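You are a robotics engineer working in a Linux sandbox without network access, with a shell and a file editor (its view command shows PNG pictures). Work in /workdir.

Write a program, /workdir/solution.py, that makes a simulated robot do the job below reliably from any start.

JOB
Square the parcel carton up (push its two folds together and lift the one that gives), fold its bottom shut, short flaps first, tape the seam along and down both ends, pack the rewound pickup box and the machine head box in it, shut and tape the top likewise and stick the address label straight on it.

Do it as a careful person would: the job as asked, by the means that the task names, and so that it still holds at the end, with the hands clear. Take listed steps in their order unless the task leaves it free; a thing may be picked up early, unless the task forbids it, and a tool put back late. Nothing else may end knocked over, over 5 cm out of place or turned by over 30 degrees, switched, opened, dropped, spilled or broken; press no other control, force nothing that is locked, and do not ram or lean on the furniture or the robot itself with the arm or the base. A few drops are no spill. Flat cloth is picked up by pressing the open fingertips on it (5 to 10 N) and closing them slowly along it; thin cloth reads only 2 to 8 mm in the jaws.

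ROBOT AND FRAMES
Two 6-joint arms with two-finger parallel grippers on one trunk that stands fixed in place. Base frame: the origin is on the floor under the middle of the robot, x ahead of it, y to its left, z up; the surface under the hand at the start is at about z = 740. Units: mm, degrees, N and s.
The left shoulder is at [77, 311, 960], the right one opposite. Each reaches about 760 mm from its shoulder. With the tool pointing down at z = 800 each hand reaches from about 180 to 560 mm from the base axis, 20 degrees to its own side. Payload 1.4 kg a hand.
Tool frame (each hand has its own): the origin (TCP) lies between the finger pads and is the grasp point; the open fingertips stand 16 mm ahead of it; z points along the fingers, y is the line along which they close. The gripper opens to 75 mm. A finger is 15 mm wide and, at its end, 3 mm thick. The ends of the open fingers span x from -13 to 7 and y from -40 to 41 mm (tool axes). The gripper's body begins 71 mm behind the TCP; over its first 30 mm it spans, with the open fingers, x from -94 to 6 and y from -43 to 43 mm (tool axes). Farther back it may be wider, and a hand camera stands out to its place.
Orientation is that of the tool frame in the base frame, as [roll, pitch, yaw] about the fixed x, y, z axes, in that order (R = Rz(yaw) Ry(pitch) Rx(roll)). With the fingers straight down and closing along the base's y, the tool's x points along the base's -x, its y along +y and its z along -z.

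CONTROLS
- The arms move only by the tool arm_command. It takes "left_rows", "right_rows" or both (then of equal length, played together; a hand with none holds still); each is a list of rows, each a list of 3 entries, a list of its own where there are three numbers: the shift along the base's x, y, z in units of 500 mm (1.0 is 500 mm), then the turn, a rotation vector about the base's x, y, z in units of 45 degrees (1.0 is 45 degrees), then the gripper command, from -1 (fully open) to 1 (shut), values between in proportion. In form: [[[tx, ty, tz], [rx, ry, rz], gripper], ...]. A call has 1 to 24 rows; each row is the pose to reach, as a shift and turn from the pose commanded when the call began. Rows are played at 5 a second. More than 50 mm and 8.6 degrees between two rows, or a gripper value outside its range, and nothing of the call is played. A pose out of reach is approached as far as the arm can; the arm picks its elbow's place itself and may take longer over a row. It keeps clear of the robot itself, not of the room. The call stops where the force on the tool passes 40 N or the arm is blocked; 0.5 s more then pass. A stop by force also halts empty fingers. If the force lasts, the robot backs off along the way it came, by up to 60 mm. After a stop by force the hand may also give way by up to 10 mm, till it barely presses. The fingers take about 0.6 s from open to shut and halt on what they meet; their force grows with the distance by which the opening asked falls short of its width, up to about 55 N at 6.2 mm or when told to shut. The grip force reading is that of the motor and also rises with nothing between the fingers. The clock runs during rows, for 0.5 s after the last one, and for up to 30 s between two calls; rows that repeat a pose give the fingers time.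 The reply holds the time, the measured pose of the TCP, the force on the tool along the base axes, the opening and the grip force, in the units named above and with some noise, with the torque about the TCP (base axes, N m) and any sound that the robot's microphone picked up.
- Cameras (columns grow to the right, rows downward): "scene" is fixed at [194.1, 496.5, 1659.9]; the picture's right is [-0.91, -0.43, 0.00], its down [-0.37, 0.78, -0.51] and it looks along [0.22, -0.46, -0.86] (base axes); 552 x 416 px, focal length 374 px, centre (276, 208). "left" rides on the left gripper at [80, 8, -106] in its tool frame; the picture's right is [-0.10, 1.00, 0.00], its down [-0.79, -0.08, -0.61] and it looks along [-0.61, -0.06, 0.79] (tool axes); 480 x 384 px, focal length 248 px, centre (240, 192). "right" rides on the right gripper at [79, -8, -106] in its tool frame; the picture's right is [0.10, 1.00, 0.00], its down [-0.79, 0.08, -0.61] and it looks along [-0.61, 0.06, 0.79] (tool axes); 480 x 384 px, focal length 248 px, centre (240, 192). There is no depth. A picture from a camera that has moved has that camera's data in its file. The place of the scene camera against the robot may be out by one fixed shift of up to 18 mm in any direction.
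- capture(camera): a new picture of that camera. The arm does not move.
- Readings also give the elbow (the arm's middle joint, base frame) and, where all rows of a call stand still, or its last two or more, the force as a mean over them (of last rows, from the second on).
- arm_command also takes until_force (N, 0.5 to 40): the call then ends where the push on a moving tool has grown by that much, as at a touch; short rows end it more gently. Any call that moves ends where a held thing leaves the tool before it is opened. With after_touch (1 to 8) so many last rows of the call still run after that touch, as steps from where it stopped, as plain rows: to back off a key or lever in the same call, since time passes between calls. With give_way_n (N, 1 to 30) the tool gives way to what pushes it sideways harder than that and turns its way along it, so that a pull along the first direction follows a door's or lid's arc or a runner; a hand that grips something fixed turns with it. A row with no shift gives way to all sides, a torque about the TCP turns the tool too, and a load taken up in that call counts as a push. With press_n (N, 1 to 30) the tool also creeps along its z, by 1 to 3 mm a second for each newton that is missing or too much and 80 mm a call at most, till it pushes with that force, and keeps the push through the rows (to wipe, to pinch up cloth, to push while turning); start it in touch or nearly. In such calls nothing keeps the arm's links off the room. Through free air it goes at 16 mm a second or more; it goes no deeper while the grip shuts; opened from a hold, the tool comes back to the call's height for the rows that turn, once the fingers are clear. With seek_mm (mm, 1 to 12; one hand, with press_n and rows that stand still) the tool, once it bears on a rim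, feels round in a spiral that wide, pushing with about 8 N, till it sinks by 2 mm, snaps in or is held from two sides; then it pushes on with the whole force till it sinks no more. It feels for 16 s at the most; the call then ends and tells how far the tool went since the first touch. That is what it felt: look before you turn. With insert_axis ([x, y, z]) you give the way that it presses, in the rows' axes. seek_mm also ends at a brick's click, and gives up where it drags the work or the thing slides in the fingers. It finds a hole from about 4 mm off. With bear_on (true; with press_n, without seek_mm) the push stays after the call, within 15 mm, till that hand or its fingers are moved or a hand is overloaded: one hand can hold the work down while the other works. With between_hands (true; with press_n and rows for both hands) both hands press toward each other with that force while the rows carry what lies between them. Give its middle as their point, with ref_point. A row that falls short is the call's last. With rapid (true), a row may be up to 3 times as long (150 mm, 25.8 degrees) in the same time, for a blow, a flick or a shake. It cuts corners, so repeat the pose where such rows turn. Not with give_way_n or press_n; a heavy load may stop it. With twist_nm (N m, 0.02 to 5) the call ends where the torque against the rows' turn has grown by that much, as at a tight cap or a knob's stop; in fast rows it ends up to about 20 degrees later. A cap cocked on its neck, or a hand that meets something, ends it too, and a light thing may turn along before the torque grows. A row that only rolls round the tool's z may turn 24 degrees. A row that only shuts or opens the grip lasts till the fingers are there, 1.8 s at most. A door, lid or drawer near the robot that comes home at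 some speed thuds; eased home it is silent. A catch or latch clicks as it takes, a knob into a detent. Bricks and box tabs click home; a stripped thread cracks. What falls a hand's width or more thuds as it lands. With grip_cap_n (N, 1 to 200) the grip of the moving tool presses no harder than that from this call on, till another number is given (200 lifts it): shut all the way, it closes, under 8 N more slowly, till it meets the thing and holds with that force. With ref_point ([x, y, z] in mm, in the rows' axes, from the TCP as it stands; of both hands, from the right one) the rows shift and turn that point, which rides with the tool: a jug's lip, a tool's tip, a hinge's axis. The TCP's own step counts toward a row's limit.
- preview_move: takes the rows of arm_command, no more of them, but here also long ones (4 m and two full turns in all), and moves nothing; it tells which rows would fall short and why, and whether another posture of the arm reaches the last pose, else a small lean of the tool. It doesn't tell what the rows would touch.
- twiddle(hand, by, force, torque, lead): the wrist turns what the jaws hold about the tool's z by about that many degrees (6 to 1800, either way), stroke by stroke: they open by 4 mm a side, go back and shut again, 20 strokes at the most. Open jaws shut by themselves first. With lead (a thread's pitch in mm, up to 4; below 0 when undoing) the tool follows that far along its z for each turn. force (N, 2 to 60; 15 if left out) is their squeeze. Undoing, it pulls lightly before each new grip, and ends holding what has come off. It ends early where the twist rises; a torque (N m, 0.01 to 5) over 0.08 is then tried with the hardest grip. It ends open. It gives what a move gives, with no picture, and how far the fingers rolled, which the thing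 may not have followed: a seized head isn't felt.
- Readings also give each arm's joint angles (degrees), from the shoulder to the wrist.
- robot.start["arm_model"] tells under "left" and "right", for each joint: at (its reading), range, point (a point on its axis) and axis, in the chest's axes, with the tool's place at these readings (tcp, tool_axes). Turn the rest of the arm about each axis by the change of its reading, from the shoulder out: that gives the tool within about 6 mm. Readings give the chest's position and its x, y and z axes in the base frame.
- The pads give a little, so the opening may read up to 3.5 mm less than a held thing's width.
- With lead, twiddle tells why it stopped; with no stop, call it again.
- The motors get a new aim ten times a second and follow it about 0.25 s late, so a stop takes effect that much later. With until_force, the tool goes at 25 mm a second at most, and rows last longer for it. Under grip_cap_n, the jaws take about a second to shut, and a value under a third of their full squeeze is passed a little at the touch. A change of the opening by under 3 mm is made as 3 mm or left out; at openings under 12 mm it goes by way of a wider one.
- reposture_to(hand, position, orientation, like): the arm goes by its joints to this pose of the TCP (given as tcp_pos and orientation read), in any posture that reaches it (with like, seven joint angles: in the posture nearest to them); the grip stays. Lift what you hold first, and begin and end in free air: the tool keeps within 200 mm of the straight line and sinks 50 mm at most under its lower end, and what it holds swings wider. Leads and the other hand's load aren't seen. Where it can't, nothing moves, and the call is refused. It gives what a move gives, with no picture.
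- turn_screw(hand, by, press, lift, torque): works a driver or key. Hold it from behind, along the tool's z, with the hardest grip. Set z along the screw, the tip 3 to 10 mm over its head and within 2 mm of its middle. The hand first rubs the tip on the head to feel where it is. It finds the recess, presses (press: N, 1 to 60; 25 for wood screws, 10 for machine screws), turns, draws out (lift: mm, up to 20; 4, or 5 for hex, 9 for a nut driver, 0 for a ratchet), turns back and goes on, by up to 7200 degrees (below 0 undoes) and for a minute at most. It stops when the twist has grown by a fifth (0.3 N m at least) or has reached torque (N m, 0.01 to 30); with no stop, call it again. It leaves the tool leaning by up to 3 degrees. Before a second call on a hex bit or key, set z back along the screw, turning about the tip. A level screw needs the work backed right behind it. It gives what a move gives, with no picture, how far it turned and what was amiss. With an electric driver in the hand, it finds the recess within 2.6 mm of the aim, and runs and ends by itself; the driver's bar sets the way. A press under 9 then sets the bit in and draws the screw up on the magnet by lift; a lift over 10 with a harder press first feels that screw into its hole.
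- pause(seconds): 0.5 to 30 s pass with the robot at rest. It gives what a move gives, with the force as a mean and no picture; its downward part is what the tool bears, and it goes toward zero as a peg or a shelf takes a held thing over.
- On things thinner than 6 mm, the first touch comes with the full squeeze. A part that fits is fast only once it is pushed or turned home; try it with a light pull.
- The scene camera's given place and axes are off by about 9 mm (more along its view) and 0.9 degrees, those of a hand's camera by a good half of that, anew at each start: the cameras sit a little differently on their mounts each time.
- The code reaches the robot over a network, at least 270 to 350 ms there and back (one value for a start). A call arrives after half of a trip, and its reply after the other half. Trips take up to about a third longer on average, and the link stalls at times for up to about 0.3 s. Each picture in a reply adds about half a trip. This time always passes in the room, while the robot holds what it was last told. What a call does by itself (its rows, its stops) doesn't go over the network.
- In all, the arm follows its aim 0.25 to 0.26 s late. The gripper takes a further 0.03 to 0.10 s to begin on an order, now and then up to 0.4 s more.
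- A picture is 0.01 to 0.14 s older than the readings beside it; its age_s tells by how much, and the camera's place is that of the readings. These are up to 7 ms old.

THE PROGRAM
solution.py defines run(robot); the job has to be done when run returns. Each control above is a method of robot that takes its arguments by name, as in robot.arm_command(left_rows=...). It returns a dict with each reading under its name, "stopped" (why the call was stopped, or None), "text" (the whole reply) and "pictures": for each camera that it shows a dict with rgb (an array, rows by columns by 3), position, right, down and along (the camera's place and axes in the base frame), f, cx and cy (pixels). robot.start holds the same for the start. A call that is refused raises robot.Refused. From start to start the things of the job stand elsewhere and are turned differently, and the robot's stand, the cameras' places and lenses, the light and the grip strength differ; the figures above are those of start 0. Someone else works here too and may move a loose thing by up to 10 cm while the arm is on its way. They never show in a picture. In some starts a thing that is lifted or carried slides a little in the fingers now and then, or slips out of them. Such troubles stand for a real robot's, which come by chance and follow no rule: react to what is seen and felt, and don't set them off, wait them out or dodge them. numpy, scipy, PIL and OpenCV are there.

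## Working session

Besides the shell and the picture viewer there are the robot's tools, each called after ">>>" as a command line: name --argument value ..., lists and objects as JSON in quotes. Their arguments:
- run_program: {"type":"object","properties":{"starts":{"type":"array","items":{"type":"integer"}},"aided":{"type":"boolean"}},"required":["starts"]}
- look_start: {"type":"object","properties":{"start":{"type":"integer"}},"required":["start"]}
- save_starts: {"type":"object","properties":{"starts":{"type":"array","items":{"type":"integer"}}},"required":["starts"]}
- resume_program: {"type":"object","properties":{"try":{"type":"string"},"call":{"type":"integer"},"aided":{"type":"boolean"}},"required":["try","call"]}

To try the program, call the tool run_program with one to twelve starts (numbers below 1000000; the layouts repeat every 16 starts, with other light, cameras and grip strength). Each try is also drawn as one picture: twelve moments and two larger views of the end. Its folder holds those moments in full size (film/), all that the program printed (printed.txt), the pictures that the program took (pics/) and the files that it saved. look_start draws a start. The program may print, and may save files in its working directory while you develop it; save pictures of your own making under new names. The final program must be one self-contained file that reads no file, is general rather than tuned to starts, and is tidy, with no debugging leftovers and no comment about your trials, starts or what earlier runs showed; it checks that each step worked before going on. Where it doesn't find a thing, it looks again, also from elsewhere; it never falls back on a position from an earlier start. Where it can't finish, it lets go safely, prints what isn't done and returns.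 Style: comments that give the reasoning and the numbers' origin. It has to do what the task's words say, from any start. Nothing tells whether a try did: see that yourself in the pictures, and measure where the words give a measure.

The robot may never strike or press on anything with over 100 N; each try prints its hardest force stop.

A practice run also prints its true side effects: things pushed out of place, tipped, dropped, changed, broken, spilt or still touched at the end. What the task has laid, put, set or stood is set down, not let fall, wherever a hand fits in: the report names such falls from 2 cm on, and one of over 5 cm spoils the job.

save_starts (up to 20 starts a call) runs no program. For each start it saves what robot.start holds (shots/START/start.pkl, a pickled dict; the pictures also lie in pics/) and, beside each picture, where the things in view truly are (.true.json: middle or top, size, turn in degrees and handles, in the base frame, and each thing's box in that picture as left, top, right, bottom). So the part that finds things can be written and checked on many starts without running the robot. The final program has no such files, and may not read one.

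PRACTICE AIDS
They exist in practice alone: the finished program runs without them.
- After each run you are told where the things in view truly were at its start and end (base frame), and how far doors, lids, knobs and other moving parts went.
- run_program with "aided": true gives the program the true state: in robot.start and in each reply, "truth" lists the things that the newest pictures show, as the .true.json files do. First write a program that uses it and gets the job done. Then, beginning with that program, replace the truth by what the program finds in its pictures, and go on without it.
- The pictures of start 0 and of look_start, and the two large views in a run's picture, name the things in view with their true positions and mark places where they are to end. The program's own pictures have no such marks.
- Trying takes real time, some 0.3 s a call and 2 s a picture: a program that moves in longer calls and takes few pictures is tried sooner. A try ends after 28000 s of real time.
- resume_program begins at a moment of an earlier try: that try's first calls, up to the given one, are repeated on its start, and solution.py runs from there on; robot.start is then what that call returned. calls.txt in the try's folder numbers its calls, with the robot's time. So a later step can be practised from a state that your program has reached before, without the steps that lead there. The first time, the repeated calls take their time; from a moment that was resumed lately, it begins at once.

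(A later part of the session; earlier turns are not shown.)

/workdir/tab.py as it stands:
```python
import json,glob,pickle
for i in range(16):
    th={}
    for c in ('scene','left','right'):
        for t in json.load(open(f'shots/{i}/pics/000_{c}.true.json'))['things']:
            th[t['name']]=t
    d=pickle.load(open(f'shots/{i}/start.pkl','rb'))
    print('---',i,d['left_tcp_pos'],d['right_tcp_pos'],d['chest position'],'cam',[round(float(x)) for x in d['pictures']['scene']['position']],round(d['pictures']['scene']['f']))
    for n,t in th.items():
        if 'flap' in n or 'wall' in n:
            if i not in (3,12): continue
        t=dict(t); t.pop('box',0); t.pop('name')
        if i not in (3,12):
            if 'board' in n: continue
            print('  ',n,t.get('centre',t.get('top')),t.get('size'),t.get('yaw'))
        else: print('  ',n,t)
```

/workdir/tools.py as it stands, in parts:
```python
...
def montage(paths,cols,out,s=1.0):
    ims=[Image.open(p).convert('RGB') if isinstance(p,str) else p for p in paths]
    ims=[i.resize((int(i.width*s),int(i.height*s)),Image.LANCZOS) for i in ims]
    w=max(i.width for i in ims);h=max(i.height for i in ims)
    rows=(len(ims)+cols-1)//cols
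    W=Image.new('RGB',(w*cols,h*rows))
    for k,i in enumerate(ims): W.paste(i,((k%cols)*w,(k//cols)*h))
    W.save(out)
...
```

```bash
cd /workdir; cat solution.py; echo -----; cat dry.py; echo ----; cat sv.py; echo ----; python3 tab.py; ls old; ls shots
```

```text
import sys; sys.path.insert(0,'/workdir')
from sq import *
def run(robot):
    b=Dev.restore(robot,'/workdir/runs/055_start3/state_gundown.pkl'); b.verbose=False
    b.move('left',Way(V(330,120,1000),tool(-40,20)),turn=7)
    b.cap('scene'); c,C=standing(b); t=-C[:,0]; top=919; CB=[Box(c-Z*37,C,(230,160,180))]
    L=b.truth['address label']; F=b.truth['label feeder']; l=np.array(L['centre'],float); d=unit((np.array(F['centre'])-l)*V(1,1,0)); edge=l-d*57
    def S(tag,*cams):
        for k in cams: b.cap(k)
        x=b.truth['address label']; print(tag,b.pose('left')[0],b.exerted('left'),b.opening('left'),x['centre'],x['yaw'],x['tilt'],x['foot_top_z'])
    h='left'; R=max([tool(azimuth(d),72,r) for r in(90,-90)],key=lambda r:ik(h,edge,r)[1]); p=edge+d*14-R@TIP
    go(b,h,p-R[:,2]*50,R,30,CB); b.move(h,Way(p),step=12); S('at',h)
    b.grip(h,0); S('shut',h)
    for k in range(3): b.shift(h,-d*10+Z*15,step=6); S('peel',h)
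    b.shift(h,-d*30+Z*90,step=15); S('held',h,'scene'); b.save('held')
    R=max([tool(azimuth(-t),70,r) for r in(90,-90)],key=lambda r:ik(h,c+t*50+Z*55,r)[1]); tip=V(c[0],c[1],top)+t*43+np.cross(Z,t)*33
    go(b,h,tip+Z*75-R@TIP,R,0,CB)
    p2,R2=view(b,'right',tip-t*40,[dirv(a,e) for e in(25,35,15) for a in(60,45,75)],[260,300,350],CB); go(b,'right',p2,R2,75,CB)
    S('over',h,'right'); b.save('over')
    for z in 45,25,6: b.move(h,Way(tip+Z*z-R@TIP),step=6); S(z,'right')
    b.grip(h,14); S('open','right',h)
    b.shift(h,t*25,step=6); S('out','right'); b.shift(h,t*30+Z*60); S('away','right','scene'); b.save('laid')
-----
"""dry run: python3 -O dry.py [start]  (hands go where they are wanted; truth stays)"""
import sys,os,pickle; sys.path.insert(0,'/workdir'); os.makedirs('/tmp/dry',exist_ok=True); os.chdir('/tmp/dry')
import dev; from dev import *
st=pickle.load(open(f'/workdir/shots/{sys.argv[1] if sys.argv[1:] else 3}/start.pkl','rb'))
class Robot: start=st; Refused=RuntimeError
def call(s,name,**k):
    s.n+=1; r=dict(s.reply); r.update(stopped=None,text='',pictures=st['pictures']); s.reply=r; return r
Dev.call=call
old=Arms.play
def play(s,paths,**k):
    r=old(s,paths,**k)
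    for h in paths:
        s.reply[h+'_tcp_pos']=s.want[h].p; s.reply[h+'_orientation']=Rotation.from_matrix(s.want[h].R).as_euler('xyz',degrees=True)
    return r
Arms.play=play
import builtins; P=print
builtins.print=lambda *a,**k:P(*a,**k) if any('UNREACH' in str(x) or str(x).startswith('!') for x in a) else None
import runpy; runpy.run_path('/workdir/solution.py')['run'](Robot()); P('dry ok')
----
from gun import *
import time,json
def park(b,targets,hands=HANDS,boxes=()):
    eye=np.array(b.robot.start['pictures']['scene']['position']) if 'scene' in b.robot.start.get('pictures',{}) else b.eye
    D=np.array([unit(t-eye) for t in targets]); P={}
    for h in hands:
        s=1 if h=='left' else -1
        C=[(BASE[h]+heading(s*a)*r+Z*z,tool(s*a,t)) for a in range(-20,81,10) for r,z,t in[(215,0,0),(260,30,10),(200,-40,0)]]
        p,R=map(np.array,zip(*C)); Q,r,m=arm_balls(h,p,R,75); d=Q-eye
        gap=(np.linalg.norm(np.cross(d[:,:,None],D),axis=-1).min(-1)-r)
        q=ik(h,p,R)[0]; q0=ik(h,*b.want[h][:2])[0]
        sc=-np.maximum(30-gap,0).sum(1)/3-np.abs(q-q0).max(1)*.2-1e3*(m<4); i=sc.argmax()
        P[h]=[Way(*fk(h,q0+(q[i]-q0)*t),75,FREE) for t in np.linspace(0,1,2+int(np.abs(q[i]-q0).max()/7))[1:]]
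        print(h,'park',q[i].round(),sc[i].round())
    b.play(P)
----
--- 0 [263.7, 457.5, 968.1] [304.1, -137.5, 969.5] [0.2, -0.0, 959.9] cam [194, 496, 1660] 374
   rewound pickup box [609.0, 105.0, 772.0] [110.0, 52.0, 40.0] -174.0
   parcel carton inside [478.0, -128.0, 818.0] [208.0, 138.0] -108.0
   machine head box [600.0, 195.0, 769.0] [125.0, 50.0, 35.0] -174.0
   address label [450.0, 135.0, 827.0] [76.0, 114.0, 0.0] 96.0
   label feeder [424.0, 132.0, 789.0] [120.0, 118.0, 75.0] 96.0
--- 1 [286.0, 423.5, 966.1] [344.7, -193.0, 969.4] [0.1, 0.0, 960.1] cam [151, 199, 1790] 503
   rewound pickup box [526.0, 109.0, 772.0] [110.0, 52.0, 40.0] -144.0
   parcel carton inside [356.0, -224.0, 818.0] [208.0, 138.0] -83.0
   machine head box [473.0, 182.0, 769.0] [125.0, 50.0, 35.0] -144.0
   address label [374.0, 55.0, 827.0] [76.0, 114.0, 0.0] 126.0
   label feeder [353.0, 40.0, 789.0] [120.0, 118.0, 75.0] 126.0
   carton leaflet [738.0, -289.0, 873.0] [420.0, 193.0, 265.0] -91.0
--- 2 [283.4, 431.8, 968.4] [286.6, -172.1, 990.7] [-0.0, -0.1, 960.2] cam [217, -311, 1796] 454
   rewound pickup box [447.0, 72.0, 772.0] [110.0, 52.0, 40.0] 86.0
   parcel carton inside [395.0, -196.0, 818.0] [208.0, 138.0] -125.0
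   machine head box [537.0, 66.0, 769.0] [125.0, 50.0, 35.0] 86.0
   address label [502.0, 223.0, 827.0] [76.0, 114.0, 0.0] -4.0
   label feeder [504.0, 249.0, 789.0] [120.0, 118.0, 75.0] -4.0
--- 3 [327.7, 223.2, 969.5] [322.0, -91.1, 969.1] [-0.0, -0.1, 960.1] cam [96, 63, 1733] 472
   parcel carton {'centre': [375.0, -42.0, 742.0], 'size': [220.0, 101.0, 4.0], 'yaw': -99.0, 'tilt': 0, 'foot_top_z': [740.0, 743.0]}
   rewound pickup box {'centre': [441.0, 300.0, 772.0], 'size': [110.0, 52.0, 40.0], 'yaw': 10.0, 'tilt': 0, 'foot_top_z': [752.0, 792.0]}
   parcel carton inside {'top': [331.0, -35.0, 818.0], 'size': [208.0, 138.0], 'yaw': -99.0}
   machine head box {'centre': [458.0, 211.0, 769.0], 'size': [125.0, 50.0, 35.0], 'yaw': 10.0, 'tilt': 0, 'foot_top_z': [752.0, 787.0]}
   address label {'centre': [602.0, 283.0, 827.0], 'size': [76.0, 114.0, 0.0], 'yaw': -80.0, 'tilt': 0, 'foot_top_z': [826.0, 828.0]}
   parcel carton front bottom flap {'centre': [288.0, -28.0, 742.0], 'handles': [[264.0, 12.0, 742.0]], 'moves': 'turns', 'axis': [0.16, 0.99, 0.0], 'pivot': [325.0, -34.0, 742.0], 'now': 0.0, 'shut_open': [90.0, 0.0]}
   parcel carton left bottom flap {'centre': [297.0, 6.0, 748.0], 'handles': [[264.0, -13.0, 749.0]], 'moves': 'turns', 'axis': [-0.16, -0.99, 0.03], 'pivot': [335.0, 0.0, 748.0], 'now': 0.0, 'shut_open': [90.0, 0.0]}
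   parcel carton left wall {'centre': [381.0, -7.0, 748.0], 'moves': 'turns', 'axis': [-0.99, 0.16, 0.0], 'pivot': [369.0, -81.0, 749.0], 'now': 2.0, 'shut_open': [90.0, 0.0]}
   parcel carton back bottom flap {'centre': [264.0, -176.0, 751.0], 'handles': [[229.0, -206.0, 751.0]], 'moves': 'turns', 'axis': [-0.16, -0.99, 0.0], 'pivot': [302.0, -182.0, 751.0], 'now': 0.0, 'shut_open': [90.0, 0.0]}
   parcel carton back wall {'centre': [352.0, -190.0, 751.0], 'moves': 'turns', 'axis': [-0.99, 0.16, 0.0], 'pivot': [334.0, -298.0, 749.0], 'now': 178.0, 'shut_open': [90.0, 0.0]}
   parcel carton front top flap {'centre': [463.0, -56.0, 742.0], 'handles': [[492.0, -60.0, 742.0]], 'moves': 'turns', 'axis': [-0.16, -0.99, 0.0], 'pivot': [425.0, -50.0, 742.0], 'now': 0.0, 'shut_open': [90.0, 0.0]}
   parcel carton left top flap {'centre': [465.0, -20.0, 748.0], 'handles': [[494.0, -25.0, 748.0]], 'moves': 'turns', 'axis': [0.16, 0.99, -0.03], 'pivot': [427.0, -14.0, 748.0], 'now': 0.0, 'shut_open': [90.0, 0.0]}
   parcel carton back top flap {'centre': [439.0, -204.0, 751.0], 'handles': [[469.0, -208.0, 751.0]], 'moves': 'turns', 'axis': [0.16, 0.99, 0.0], 'pivot': [402.0, -198.0, 751.0], 'now': 0.0, 'shut_open': [90.0, 0.0]}
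   olive work board {'centre': [536.0, 271.0, 746.0], 'size': [200.0, 320.0, 12.0], 'yaw': -80.0, 'tilt': 0, 'foot_top_z': [740.0, 752.0]}
   label feeder {'centre': [628.0, 288.0, 789.0], 'size': [120.0, 118.0, 75.0], 'yaw': -80.0, 'tilt': 0, 'foot_top_z': [752.0, 827.0]}
   red tape gun {'centre': [434.0, -450.0, 769.0], 'size': [307.0, 125.0, 58.0], 'yaw': -22.0, 'tilt': 0, 'foot_top_z': [740.0, 798.0], 'handles': [[341.0, -431.0, 769.0]]}
--- 4 [284.5, 178.6, 1012.1] [304.8, -128.1, 969.6] [0.0, -0.2, 960.2] cam [-30, -44, 2098] 572
   parcel carton [458.0, -96.0, 742.0] [220.0, 101.0, 4.0] -78.0
   rewound pickup box [414.0, 144.0, 772.0] [110.0, 52.0, 40.0] 111.0
   parcel carton inside [414.0, -105.0, 818.0] [208.0, 138.0] -78.0
   machine head box [498.0, 176.0, 769.0] [125.0, 50.0, 35.0] 111.0
   address label [401.0, 305.0, 827.0] [76.0, 114.0, 0.0] 21.0
   label feeder [392.0, 329.0, 789.0] [120.0, 118.0, 75.0] 21.0
   red tape gun [441.0, -420.0, 769.0] [307.0, 125.0, 58.0] -7.0
--- 5 [266.2, 458.4, 1021.2] [300.4, -147.3, 969.5] [0.2, -0.2, 960.0] cam [120, 298, 2129] 572
   rewound pickup box [504.0, 95.0, 772.0] [110.0, 52.0, 40.0] 162.0
   parcel carton inside [418.0, -137.0, 818.0] [208.0, 138.0] -86.0
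   machine head box [531.0, 181.0, 769.0] [125.0, 50.0, 35.0] 162.0
   address label [370.0, 186.0, 827.0] [76.0, 114.0, 0.0] 72.0
   label feeder [345.0, 194.0, 789.0] [120.0, 118.0, 75.0] 72.0
--- 6 [316.4, 235.6, 1006.4] [318.7, -98.4, 969.4] [0.0, 0.0, 960.0] cam [-113, -918, 2092] 572
   parcel carton [381.0, -53.0, 742.0] [220.0, 101.0, 4.0] -95.0
   rewound pickup box [420.0, 296.0, 772.0] [110.0, 52.0, 40.0] 6.0
   parcel carton inside [337.0, -49.0, 818.0] [208.0, 138.0] -95.0
   machine head box [429.0, 206.0, 769.0] [125.0, 50.0, 35.0] 6.0
   address label [579.0, 266.0, 827.0] [76.0, 114.0, 0.0] -84.0
   label feeder [605.0, 269.0, 789.0] [120.0, 118.0, 75.0] -84.0
   carton leaflet [691.0, -92.0, 873.0] [420.0, 193.0, 265.0] -88.0
--- 7 [234.4, 496.5, 969.6] [270.6, -38.8, 969.3] [-0.2, 0.0, 960.1] cam [224, -197, 1753] 460
   parcel carton [463.0, -60.0, 742.0] [220.0, 101.0, 4.0] -76.0
   rewound pickup box [531.0, 327.0, 772.0] [110.0, 52.0, 40.0] -8.0
   parcel carton inside [420.0, -71.0, 818.0] [208.0, 138.0] -76.0
   machine head box [519.0, 238.0, 769.0] [125.0, 50.0, 35.0] -8.0
   address label [679.0, 261.0, 827.0] [76.0, 114.0, 0.0] -98.0
--- 8 [282.8, 431.6, 989.0] [324.3, -223.1, 969.4] [-0.2, 0.2, 959.9] cam [550, -897, 1407] 429
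   rewound pickup box [594.0, 130.0, 772.0] [110.0, 52.0, 40.0] 28.0
   parcel carton inside [512.0, -234.0, 818.0] [208.0, 138.0] -112.0
   machine head box [635.0, 50.0, 769.0] [125.0, 50.0, 35.0] 28.0
   address label [752.0, 162.0, 827.0] [76.0, 114.0, 0.0] -62.0
--- 9 [271.3, 449.2, 968.9] [300.1, -144.9, 1017.9] [0.1, 0.1, 959.9] cam [303, 229, 1801] 439
   parcel carton [551.0, -177.0, 742.0] [220.0, 101.0, 4.0] -94.0
   rewound pickup box [479.0, 205.0, 772.0] [110.0, 52.0, 40.0] -15.0
   parcel carton inside [506.0, -174.0, 818.0] [208.0, 138.0] -94.0
   machine head box [455.0, 118.0, 769.0] [125.0, 50.0, 35.0] -15.0
   address label [617.0, 121.0, 827.0] [76.0, 114.0, 0.0] -105.0
--- 10 [233.7, 495.1, 968.1] [258.5, -87.6, 1023.4] [-0.1, -0.0, 960.0] cam [67, -651, 1445] 489
   rewound pickup box [610.0, 256.0, 772.0] [110.0, 52.0, 40.0] -147.0
   parcel carton inside [360.0, -75.0, 818.0] [208.0, 138.0] -86.0
   machine head box [561.0, 332.0, 769.0] [125.0, 50.0, 35.0] -147.0
   address label [456.0, 210.0, 827.0] [76.0, 114.0, 0.0] 123.0
   label feeder [434.0, 195.0, 789.0] [120.0, 118.0, 75.0] 123.0
--- 11 [248.1, 482.3, 999.7] [319.2, -98.9, 969.7] [0.0, -0.1, 959.9] cam [220, 225, 1792] 427
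   rewound pickup box [510.0, 299.0, 772.0] [110.0, 52.0, 40.0] -98.0
   parcel carton inside [420.0, -112.0, 818.0] [208.0, 138.0] -110.0
   machine head box [421.0, 311.0, 769.0] [125.0, 50.0, 35.0] -98.0
   address label [445.0, 152.0, 827.0] [76.0, 114.0, 0.0] 172.0
   label feeder [441.0, 126.0, 789.0] [120.0, 118.0, 75.0] 172.0
--- 12 [300.4, 398.3, 967.6] [333.7, -258.7, 969.3] [0.1, -0.0, 960.0] cam [185, -142, 1829] 379
   rewound pickup box {'centre': [421.0, -23.0, 772.0], 'size': [110.0, 52.0, 40.0], 'yaw': 131.0, 'tilt': 0, 'foot_top_z': [752.0, 792.0]}
   parcel carton inside {'top': [343.0, -240.0, 818.0], 'size': [208.0, 138.0], 'yaw': -90.0}
   machine head box {'centre': [490.0, 36.0, 769.0], 'size': [125.0, 50.0, 35.0], 'yaw': 131.0, 'tilt': 0, 'foot_top_z': [752.0, 787.0]}
   address label {'centre': [354.0, 124.0, 827.0], 'size': [76.0, 114.0, 0.0], 'yaw': 41.0, 'tilt': 0, 'foot_top_z': [826.0, 828.0]}
   parcel carton left bottom flap {'centre': [303.0, -205.0, 748.0], 'handles': [[273.0, -229.0, 749.0]], 'moves': 'turns', 'axis': [0.0, -1.0, 0.03], 'pivot': [341.0, -205.0, 748.0], 'now': 0.0, 'shut_open': [90.0, 0.0]}
   parcel carton front bottom flap {'centre': [299.0, -240.0, 742.0], 'handles': [[269.0, -204.0, 742.0]], 'moves': 'turns', 'axis': [0.0, 1.0, 0.0], 'pivot': [337.0, -240.0, 742.0], 'now': 0.0, 'shut_open': [90.0, 0.0]}
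   parcel carton left wall {'centre': [388.0, -205.0, 748.0], 'moves': 'turns', 'axis': [-1.0, 0.0, 0.0], 'pivot': [388.0, -280.0, 749.0], 'now': 2.0, 'shut_open': [90.0, 0.0]}
   parcel carton back bottom flap {'centre': [299.0, -390.0, 751.0], 'handles': [[269.0, -426.0, 751.0]], 'moves': 'turns', 'axis': [0.0, -1.0, 0.0], 'pivot': [337.0, -390.0, 751.0], 'now': 0.0, 'shut_open': [90.0, 0.0]}
   parcel carton back wall {'centre': [388.0, -390.0, 751.0], 'moves': 'turns', 'axis': [-1.0, 0.0, 0.0], 'pivot': [388.0, -500.0, 749.0], 'now': 178.0, 'shut_open': [90.0, 0.0]}
   parcel carton left top flap {'centre': [473.0, -205.0, 748.0], 'handles': [[503.0, -205.0, 748.0]], 'moves': 'turns', 'axis': [0.0, 1.0, -0.03], 'pivot': [435.0, -205.0, 748.0], 'now': 0.0, 'shut_open': [90.0, 0.0]}
   parcel carton front top flap {'centre': [477.0, -240.0, 742.0], 'handles': [[507.0, -240.0, 742.0]], 'moves': 'turns', 'axis': [0.0, -1.0, 0.0], 'pivot': [439.0, -240.0, 742.0], 'now': 0.0, 'shut_open': [90.0, 0.0]}
   parcel carton back top flap {'centre': [477.0, -390.0, 751.0], 'handles': [[507.0, -390.0, 751.0]], 'moves': 'turns', 'axis': [0.0, 1.0, 0.0], 'pivot': [439.0, -390.0, 751.0], 'now': 0.0, 'shut_open': [90.0, 0.0]}
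   label feeder {'centre': [337.0, 143.0, 789.0], 'size': [120.0, 118.0, 75.0], 'yaw': 41.0, 'tilt': 0, 'foot_top_z': [752.0, 827.0]}
   olive work board {'centre': [398.0, 73.0, 746.0], 'size': [200.0, 320.0, 12.0], 'yaw': 41.0, 'tilt': 0, 'foot_top_z': [740.0, 752.0]}
   carton leaflet {'centre': [728.0, -310.0, 873.0], 'size': [420.0, 193.0, 265.0], 'yaw': -90.0, 'tilt': 0, 'foot_top_z': [740.0, 1005.0]}
   red tape gun {'centre': [428.0, -630.0, 769.0], 'size': [307.0, 125.0, 58.0], 'yaw': 0.0, 'tilt': 0, 'foot_top_z': [740.0, 798.0], 'handles': [[334.0, -647.0, 769.0]]}
--- 13 [215.4, 510.8, 969.4] [267.0, -60.8, 969.0] [-0.1, 0.1, 960.1] cam [215, 239, 1814] 550
   parcel carton [493.0, -21.0, 742.0] [220.0, 101.0, 4.0] -90.0
   rewound pickup box [606.0, 382.0, 772.0] [110.0, 52.0, 40.0] -90.0
   parcel carton inside [448.0, -21.0, 818.0] [208.0, 138.0] -90.0
   machine head box [516.0, 382.0, 769.0] [125.0, 50.0, 35.0] -90.0
   address label [561.0, 227.0, 827.0] [76.0, 114.0, 0.0] 180.0
   label feeder [561.0, 201.0, 789.0] [120.0, 118.0, 75.0] 180.0
--- 14 [257.6, 466.0, 1023.7] [300.9, -146.1, 969.1] [-0.0, 0.0, 960.0] cam [229, -150, 1806] 505
   rewound pickup box [482.0, 269.0, 772.0] [110.0, 52.0, 40.0] -91.0
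   parcel carton inside [366.0, -146.0, 818.0] [208.0, 138.0] -106.0
   machine head box [393.0, 271.0, 769.0] [125.0, 50.0, 35.0] -91.0
   address label [435.0, 115.0, 827.0] [76.0, 114.0, 0.0] 179.0
   label feeder [434.0, 89.0, 789.0] [120.0, 118.0, 75.0] 179.0
--- 15 [246.7, 479.1, 1009.4] [261.1, -82.8, 1013.4] [0.1, 0.0, 960.0] cam [265, 265, 1779] 525
   parcel carton [468.0, -90.0, 742.0] [220.0, 101.0, 4.0] -68.0
   rewound pickup box [516.0, 191.0, 772.0] [110.0, 52.0, 40.0] 80.0
   parcel carton inside [427.0, -107.0, 818.0] [208.0, 138.0] -68.0
   machine head box [604.0, 175.0, 769.0] [125.0, 50.0, 35.0] 80.0
   address label [588.0, 335.0, 827.0] [76.0, 114.0, 0.0] -10.0
   label feeder [593.0, 361.0, 789.0] [120.0, 118.0, 75.0] -10.0
core.py
dev.py
dry.py
ex.py
gun.py
sq.py
sv.py
0
1
10
11
12
13
14
15
2
3
4
5
6
7
8
9
```

```bash
cd /workdir; cat ex.py; echo -----; cat sq.py; ls runs | tail -20; ls runs/059_start3 runs/055_start3; cat runs/059_start3/printed.txt | head -60
```

```text
from dev import *
def plan_squeeze(h,poses,u,w,lo,hi,opening=50,als=(15,25,35,45,55,65)):
    e1=V(0,0,1); e2=np.cross(u,e1); G=list(itertools.product(als,range(0,360,10),(1,-1))); R=[]
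    for al,th,sg in G:
        e=e1*cos(th)+e2*sin(th); R.append(frame(-u*cos(al)+e*sin(al),sg*(e*cos(al)+u*sin(al))))
    R=np.array(R); p=u*w-R@TIP; P,r=hand_points(h,opening); Q=p[:,None]+P@np.swapaxes(R,1,2)
    d=box_distance(Q,Box((lo+hi)/2,np.eye(3),hi-lo))-r; free=d[:,P[:,2]<-30].min(1)>6
    c=np.array([x[0] for x in poses]); C=np.array([x[1] for x in poses])
    Q,r,m=arm_balls(h,np.einsum('tjk,gk->gtj',C,p)+c,C[None]@R[:,None],opening)
    sc=np.where(free,np.minimum(m.min(1),(Q[...,2]-r).min((1,2))-750),-99); i=sc.argmax()
    print(h,'squeeze',G[i],round(sc[i])); return p[i],R[i]
def quarter(b,c0,C0,c1,C1,axis,lo,hi,N=15):
    corners=np.array(list(itertools.product(*zip(lo,hi)))); poses=[]
    for t in np.linspace(0,1,19):
        C=blend(C0,C1,t); c=c0+(c1-c0)*t; c[2]=740-(corners@C.T)[:,2].min()+min(20,300*t,300*(1-t)); poses.append((c,C))
    ul=np.eye(3)[axis]*np.sign(C0[1,axis]); w=hi[axis]+4
    U={'left':ul,'right':-ul}; G={h:plan_squeeze(h,poses[::3],U[h],w,lo,hi) for h in U}
    def at(h,P,d=0,N=N,dz=0):
        R=P[1]@G[h][1]; return Way(P[0]+P[1]@(G[h][0]+U[h]*d)+Z*dz,R,50,wrench(-N*P[1]@U[h],R@TIP))
    def both(f,**k): b.move_both(f('left'),f('right'),**k); b.cap('scene'); b.ang()
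    hop(b,{h:at(h,poses[0],30)[:2] for h in U},opening=50)
    both(lambda h:[at(h,poses[0],0,0),at(h,poses[0])],step=6); b.save('bite')
    both(lambda h:[at(h,P) for P in poses[1:4]],step=10)
    if b.truth['parcel carton']['centre'][2]<760: return
    both(lambda h:[at(h,P) for P in poses[4:10]],step=10)
    both(lambda h:[at(h,P) for P in poses[10:]]+[at(h,poses[-1],dz=-5)],step=10)
    both(lambda h:[at(h,poses[-1],0,0,-3),at(h,poses[-1],30,0,-3)],step=8)
def carton(b):
    t=b.truth['parcel carton inside']; C=Rz(t['yaw']); c=np.array(t['top'])+C[:,1]*44.5; c[2]=740
    return c,t['yaw'],C
L2,W2,H2,FL=110,75,50.5,76
CORN=np.array(list(itertools.product((-L2,L2),(-W2,W2),(-H2-FL,H2+FL))))
def rest(c,C,corners=CORN):
    return V(c[0],c[1],740-(corners@C.T)[:,2].min())
def pinch(c,C,beta,s,sg,off=0,depth=20):
    F=C@exp(-X*beta); z=-F[:,2]*cos(s)+F[:,0]*sin(s)
    return c+C@V(off,W2-1.7,H2)+F[:,2]*(FL-depth),frame(z,sg*np.cross(F[:,1],z))
def tip_path(c0,yaw0,c1,yaw1,b0,s,sg,off=0):
    out=[]
    for t in np.linspace(0,1,16):
        a=heading(yaw0); C=exp(-a*90*t)@np.stack([a,Z,np.cross(a,Z)],1); 
        out.append(pinch(rest(c0+(c1-c0)*t*0+heading(yaw0+90)*60*t,C),C,b0*(1-t),s,sg,off))
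    cm=c0+heading(yaw0+90)*60
    for t in np.linspace(0,1,10)[1:]:
        C=Rz(yaw0+(yaw1-yaw0)*t); out.append(pinch(rest(cm+(c1-cm)*t,C),C,0,s,sg,off))
    return out
def tip_path(c0,yaw0,c1,yaw1,b0,s,sg,off=0,b1=0):
    out=[]
    for t in np.linspace(0,1,19):
        k=np.clip(t*1.3-.1,0,1); a=heading(yaw0+(yaw1-yaw0)*k); C=exp(-a*90*t)@np.stack([a,Z,np.cross(a,Z)],1); 
        out.append(pinch(rest(c0+(c1-c0)*k,C),C,b0*(1-t)+b1*t,s,sg,off))
    return out
# flaps: name -> (outward side vector in carton axes, half length, hinge distance, hinge height)
SIDES={'a+':(X,72,L2+1.7,H2-4),'a-':(-X,72,L2+1.7,H2-4),'w+':(Y,107,W2+1.7,H2),'w-':(-Y,107,W2+1.7,H2)}
def flap_point(c,C,k,ang,r,along=0,out=0):
    n,_,d,h=SIDES[k]; e=Z*cos(ang)-n*sin(ang); f=n*cos(ang)+Z*sin(ang)
    return c+C@(n*d+Z*h+e*r+f*out+np.cross(Z,n)*along)
def flap_box(c,C,k,ang):
    n,l,d,h=SIDES[k]; e=Z*cos(ang)-n*sin(ang)
    return Box(flap_point(c,C,k,ang,FL/2),C@frame(e,np.cross(Z,n)),(2*l,3.5,FL))
def wall_boxes(c,C):
    return [Box(c+C@(n*d-Z*38),C@frame(Z,np.cross(Z,n)),(2*l+6,3.5,2*H2+76)) for n,l,d,h in SIDES.values()]
GRID=[(az,t,r) for t in range(0,81,10) for az in (range(-180,180,15) if t else [0]) for r in range(-180,180,15)]
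GR=np.array([tool(*g) for g in GRID])
def best_R(h,tips,obst,opening=0,touch=None,extra=None,verbose=True):
    tips=np.array(tips); p=tips[None]-(GR@TIP)[:,None]; R=np.broadcast_to(GR[:,None],p.shape+(3,))
    m=ik(h,p,R)[1].min(1); I=np.where(m>4)[0]
    Q,r,_=arm_balls(h,p[I],R[I],opening); P,_=hand_points(h,opening); far=np.r_[P[:,2]<-10,[True]*6]
    d=np.full(len(I),99.)
    for t in range(len(tips)):
        for B in obst[t]: d=np.minimum(d,(box_distance(Q[:,t],B)-r)[:,far].min(1))
        if touch: d=np.minimum(d,(box_distance(Q[:,t],touch[t])-r)[:,far].min(1)+12)
    d=np.minimum(d,(Q[...,2]-r)[...,far].min((1,2))-745)
    sc=np.minimum(m[I],d)+.2*np.minimum(m[I],25)+.2*np.minimum(d,25)
    if extra: sc=sc+extra(GR[I])
    j=sc.argmax(); print(h,'R',GRID[I[j]],'margin',m[I[j]].round(),'clear',d[j].round()); return GR[I[j]]
def standing(b,top=False):
    T=b.truth; f,k=T['parcel carton']['centre'],T['parcel carton back wall']['centre']
    return (np.array(f,float)+k)/2,Rz(T['parcel carton']['yaw'])
def fold(b,h,c,C,k,state,end=120,r=62,along=0,angs=None):
    A=np.r_[-22,np.linspace(0,end,9)]
    tips=[flap_point(c,C,k,a,r,along,3) for a in A]
    others=[flap_box(c,C,j,v) for j,v in state.items() if j!=k]+wall_boxes(c,C)
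    R=best_R(h,tips,[others]*len(A),touch=[flap_box(c,C,k,max(a,0)) for a in A])
    return [(t-R@TIP,R) for t in tips]
def hinge_pt(c,C,k,n_,z_,along=0):
    n,_,d,h=SIDES[k]; return c+C@(n*(d+n_)+Z*(h+z_)+np.cross(Z,n)*along)
def stroke(b,c,C,k,R,end=125,r=55,along=0,n0=25,look=True):
    T=lambda n_,z_:Way(hinge_pt(c,C,k,n_,z_,along)-R@TIP,R,0)
    hop(b,{'right':T(n0,90)[:2]},lift=10,opening=0)
    def rep():
        if look: b.cap('scene'); b.ang()
    b.move('right',T(n0,45),T((n0-r)/2+8,27),step=8); rep()
    b.move('right',T(-r,4),step=8); rep()
    b.move('right',*[T(-r*sin(a),r*cos(a)+4) for a in np.linspace(90,end,4)],step=8); rep()
    b.move('right',T(-r+10,45),step=15); rep()
    b.move('right',T(-r+10,95),step=25)
def lean(az,t): return exp(-heading(az+90)*t)
def fold2(b,c,C,S,jobs,end,steps=(1,4,7),hold=False):
    A=np.r_[-22,np.linspace(0,end,9)]; r=np.interp(A,[60,120],[62,52]); P={}; 
    for h,(k,along) in jobs.items():
        tips=[flap_point(c,C,k,a,rr,along,3) for a,rr in zip(A,r)]
        ks=[j for j,_ in jobs.values()]; side=Box(c+C[:,0]*(300 if h=='left' else -300),C,(600,900,900))
        obst=[[flap_box(c,C,j,max(a,0) if j in ks else v) for j,v in S.items() if j!=k]+wall_boxes(c,C)+[side] for a in A]
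        R=best_R(h,tips,obst,touch=[flap_box(c,C,k,max(a,0)) for a in A]); P[h]=[(t-R@TIP,R) for t in tips]
    if b is None: return
    hop(b,{h:(P[h][0][0]+Z*10,P[h][0][1]) for h in P},lift=35,opening=0)
    for i in steps:
        b.move_both(*[[Way(*x) for x in P[h][i:i+3]] for h in HANDS],step=8); b.cap('scene'); b.ang()
    if hold: return
    b.move_both(*[[Way(P[h][-1][0]-P[h][-1][1][:,2]*30+Z*50),Way(P[h][-1][0]-P[h][-1][1][:,2]*70+Z*70)] for h in HANDS],step=15); b.cap('scene'); b.ang()
def track(b,P,cap=10,gain=.9,look=1):
    n=len(next(iter(P.values()))); F={h:b.want[h].push[:3] for h in P}
    for i in range(n):
        b.play({h:b.line(h,[Way(*P[h][i],None,wrench(F[h],P[h][i][1]@TIP))],step=10) for h in P})
        for h in P:
            f=F[h]+gain*(b.exerted(h)-F[h]); F[h]=f*min(1,cap/np.linalg.norm(f))
        if look and (i%look==look-1 or i==n-1):
            b.cap('scene'); print(i,*[f"{h[0]} e{b.error(h)[0]} F{b.exerted(h)}" for h in P],end=''); b.ang()
def arcs(c,C,S,jobs,A,R=None):
    r=np.interp(A,[60,120],[62,55]); P={}
    for h,(k,along) in jobs.items():
        tips=[flap_point(c,C,k,a,rr,along,3) for a,rr in zip(A,r)]
        ks=[j for j,_ in jobs.values()]; side=Box(c+C[:,0]*(300 if h=='left' else -300),C,(600,900,900))
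        obst=[[flap_box(c,C,j,max(a,0) if j in ks else v) for j,v in S.items() if j!=k]+wall_boxes(c,C)+[side]*(len(jobs)>1) for a in A]
        Rh=best_R(h,tips[::2],obst[::2],touch=[flap_box(c,C,k,max(a,0)) for a in A[::2]]) if R is None else R[h]; P[h]=[(t-Rh@TIP,Rh) for t in tips]
    return P
def pinch_flap(h,c,C,k,ang=0,along=0,depth=20,skews=range(-60,61,15)):
    B=flap_box(c,C,k,ang); p=flap_point(c,C,k,ang,FL-depth,along); best=None
    for s in skews:
        for sg in(1,-1):
            z=-B.R[:,2]*cos(s)+B.R[:,0]*sin(s); R=frame(z,sg*np.cross(B.R[:,1],z))
            Q,r,m=arm_balls(h,np.array([p,p+Z*50]),np.array([R,R]),0)
            d=(Q[0]-p)@B.R[:,2]-r-depth; d=d[np.r_[hand_points(h,0)[0][:,2]<-45,[True]*6]].min()
            sc=min(m.min(),d+10)
            if best is None or sc>best[0]: best=(sc,s,sg,R)
    print(h,'pinch',best[:3]); return p,best[3]
def hand_boxes(h,p,R):
    return [Box(p+R@V(-44,0,-110),R,(100,86,110)),Box(p+R@V(-20,0,-25),R,(60,30,80)),Box(p+R@V(55,0,-108),R,(90,36,36)),Box(p+R@V(-44,0,-200),R,(90,90,120))]
def say(b,h,tag=''):
    b.cap('scene'); print(tag,f"e{b.error(h)[0]} F{b.exerted(h)}",end=''); b.ang()
def cam(b,h,c,C,k,R,CB,th0=0,end=92,along=0,P=4):
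    n=C@SIDES[k][0]; fin=R@V(-26,0,-11); corner=R@V(-7,0,16)
    W=lambda th,r,pt,F:Way(flap_point(c,C,k,th,r,along,2)-pt,R,0,wrench(-F*Z,pt))
    w=W(th0,76,fin,0); go(b,h,w.p+Z*25,R,0,CB); b.move(h,w,W(th0+4,76,fin,P*.6),*[W(t,76,fin,P) for t in np.linspace(th0+10,max(30,th0+15),3)],step=8); say(b,h,'30')
    b.move(h,*[W(t,76,fin,P) for t in (38,46,55)],step=8); say(b,h,'55')
    b.move(h,W(25,76,fin,0),Way(W(25,76,fin,0).p+Z*30),step=15); say(b,h,'up')
def deep(b,h,c,C,k,R,th0,end,wait=0,r=62,along=0):
    n=C@SIDES[k][0]; pt=R@V(5,0,16)
    W=lambda th,F:Way(flap_point(c,C,k,th,r,along,2)-pt,R,0,wrench(-F*Z+n*max(0,th-110)/15,pt))
    b.move(h,Way(W(th0,0).p+Z*20,R,0,FREE),W(th0,0),*[W(t,3.5) for t in np.linspace(th0+5,90,4)],step=8); say(b,h,'90')
    for lo,hi in[(100,end)]*(end>100):
        b.move(h,*[W(t,4.5) for t in np.linspace(lo,hi,3)],step=8); say(b,h,hi)
    if wait: b.call('pause',seconds=wait); say(b,h,'wait')
    b.move(h,*[W(t,0) for t in np.linspace(end-10,45,4)],Way(W(45,0).p+Z*40),step=12); say(b,h,'up')
def corner_pinch(c,C,k,ang,s,sg=1,along=88,r=56):
    """left hand on the left corner of a long flap"""
    n=C@SIDES[k][0]; e=Z*cos(ang)-n*sin(ang); f=n*cos(ang)+Z*sin(ang); a=C[:,0]
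    p=flap_point(c,C,k,ang,r)-a*along; z=-e*cos(s)+a*sin(s)
    return p,frame(z,-e*sg-a*sg)
def sole(c,C,dz,off,F=0,hinge=H2-4):
    R=tool(azimuth(-C[:,0]),42,180); tip=c+C@V(-57,off,hinge+2+dz)
    return Way(tip-R@V(-7,0,16),R,0,wrench(-F*Z,R@V(-50,0,-22)))
-----
from sv import *
SQ=[(al,th,sg) for al in (25,35,45,55,65) for th in range(0,360,15) for sg in (1,-1)]
def squeeze_grips(h,u,half,at,lo,hi,opening=56):
    """grips (carton axes) on the wall with outward normal u"""
    e1=Z; e2=np.cross(u,e1); R=[]
    for al,th,sg in SQ:
        e=e1*cos(th)+e2*sin(th); R.append(frame(-u*cos(al)+e*sin(al),sg*(e*cos(al)+u*sin(al))))
    R=np.array(R); corner=np.array([V(6 if s[2]<0 else -7,0,16) for s in SQ])
    p=at+u*half-np.einsum('gij,gj->gi',R,corner); P,r=hand_points(h,opening); Q=p[:,None]+P@np.swapaxes(R,1,2)
    d=box_distance(Q,Box((lo+hi)/2,np.eye(3),hi-lo))-r
    return p,R,corner,d[:,P[:,2]<-30].min(1)>7
def best_squeeze(h,poses,u,half,at,lo,hi,boxes,opening=56):
    p,R,corner,free=squeeze_grips(h,u,half,at,lo,hi,opening)
    c=np.array([x[0] for x in poses]); C=np.array([x[1] for x in poses])
    Q,r,m=arm_balls(h,np.einsum('tjk,gk->gtj',C,p)+c,C[None]@R[:,None],opening)
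    d=clearance(Q,r,boxes).min(1)
    sc=np.where(free,np.minimum(np.minimum(m.min(1),d/2),20)-np.array([s[0] for s in SQ])/10,-99); i=sc.argmax()
    return p[i],R[i],corner[i],(SQ[i],m.min(1)[i].round(),d[i].round())
LO,HI=V(-113.5,-78.5,-54),V(113.5,78.5,126.5)   # bottom shut, top flaps open; origin in the middle of the walls
def tumble(c0,C0,axis,turn,c1=None,n=13,yaw=0):
    corners=np.array(list(itertools.product(*zip(LO,HI)))); out=[]; mid=(LO+HI)/2
    m0=c0+C0@mid; m1=m0 if c1 is None else c1
    for t in np.linspace(0,1,n):
        k=np.clip((t-.1)/.8,0,1); C=Rz(yaw*k)@exp(axis*turn*k)@C0; c=m0+(m1-m0)*k-C@mid; c[2]=740-(corners@C.T)[:,2].min()+min(15,200*t,200*(1-t)); out.append((c,C))
    return out
def do_tumble(b,poses,N=7,at=V(0,0,0),skip=()):
    c0,C0=poses[0]; ul=X*np.sign(C0[1,0]); U={'left':ul,'right':-ul}; B=room(b,skip)
    G={h:best_squeeze(h,poses[::2],U[h],113.5,at,LO,HI,B) for h in U}; print({h:G[h][3] for h in G})
    def W(h,P,d=0,N=N,dz=0,up=1):
        R=P[1]@G[h][1]; return Way(P[0]+P[1]@(G[h][0]+U[h]*d)+Z*dz,R,56,wrench(-N*P[1]@U[h]+Z*up,R@G[h][2]))
    def both(f,tag,**k):
        b.move_both(f('left'),f('right'),**k); b.cap('scene'); print(tag,*[f'{h[0]} e{b.error(h)[0]} F{b.exerted(h)}' for h in U],end=''); b.ang()
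    CB=[Box(c0+C0@(LO+HI)/2,C0,HI-LO)]
    for h in U: w=W(h,poses[0],25,0); go(b,h,w.p,w.R,56,CB,skip=skip)
    both(lambda h:[W(h,poses[0],0,0,up=0),W(h,poses[0],up=0)],'bite',step=8); b.save('bite')
    both(lambda h:[W(h,P) for P in poses[1:4]],'lift',step=12)
    both(lambda h:[W(h,P) for P in poses[4:8]],'mid',step=12)
    both(lambda h:[W(h,P) for P in poses[8:]]+[W(h,poses[-1],dz=-4,up=0)],'down',step=12)
    both(lambda h:[W(h,poses[-1],0,0,-2,0),W(h,poses[-1],25,0,0,0)],'off',step=8)
def carton_pose(b):
    """middle of the walls, axes (z toward the top opening) from the truth"""
    T=b.truth; f=np.array(T['parcel carton']['centre'],float); k=np.array(T['parcel carton back wall']['centre'],float); c=(f+k)/2
    x=heading(T['parcel carton']['yaw']); ft=np.array(T['parcel carton front top flap']['pivot'],float)
    z=ft-f; z-=x*(z@x); z=unit(z); z=np.round(z) if abs(z[2])>.9 else unit(z*V(1,1,0))
    return c,frame(z,x)
043_start3
044_start3
045_start3
046_start3
047_start3
048_start3
049_start3
050_start3
051_start3
052_start3
053_start3
054_start12
054_start13
054_start8
055_start3
056_start3
057_start3
058_start3
059_start3
060_start3
runs/055_start3:
calls.txt
film
film.png
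pics
printed.txt
solution.py
state_bite.pkl
state_gundown.pkl
state_q2.pkl

runs/059_start3:
calls.txt
film
film.png
pics
printed.txt
solution.py
state_wall.pkl
80 5
#178 [-147.    -0.6  -54.6] tau 80 F [0.1 0.2 0.1]
  #179 NOTE None ['heard: rip']
#179 [-120.2   -3.2  -55.1] tau 81 F [4.7 1.7 1.7]
  #180 NOTE None ['heard: rip']
#180 [-120.1   -6.4  -14.9] tau 81 F [4.8 1.4 1.9]
    bB=90 bT=-3 fB=89 fT=4 lB=90 lW=89 rB=90 [306, -193, 866] -89.0 90
== saved wall call 181
```

```bash
cd /workdir; python3 -c "
from tools import *
montage([f'shots/{k}/pics/000_scene.png' if glob.glob(f'shots/{k}/pics/000_scene.png') else glob.glob(f'shots/{k}/pics/*scene.png')[0] for k in (0,3,6,8,12,13)],3,'v/a.png',1.0)"
```

```text
(no output)
```

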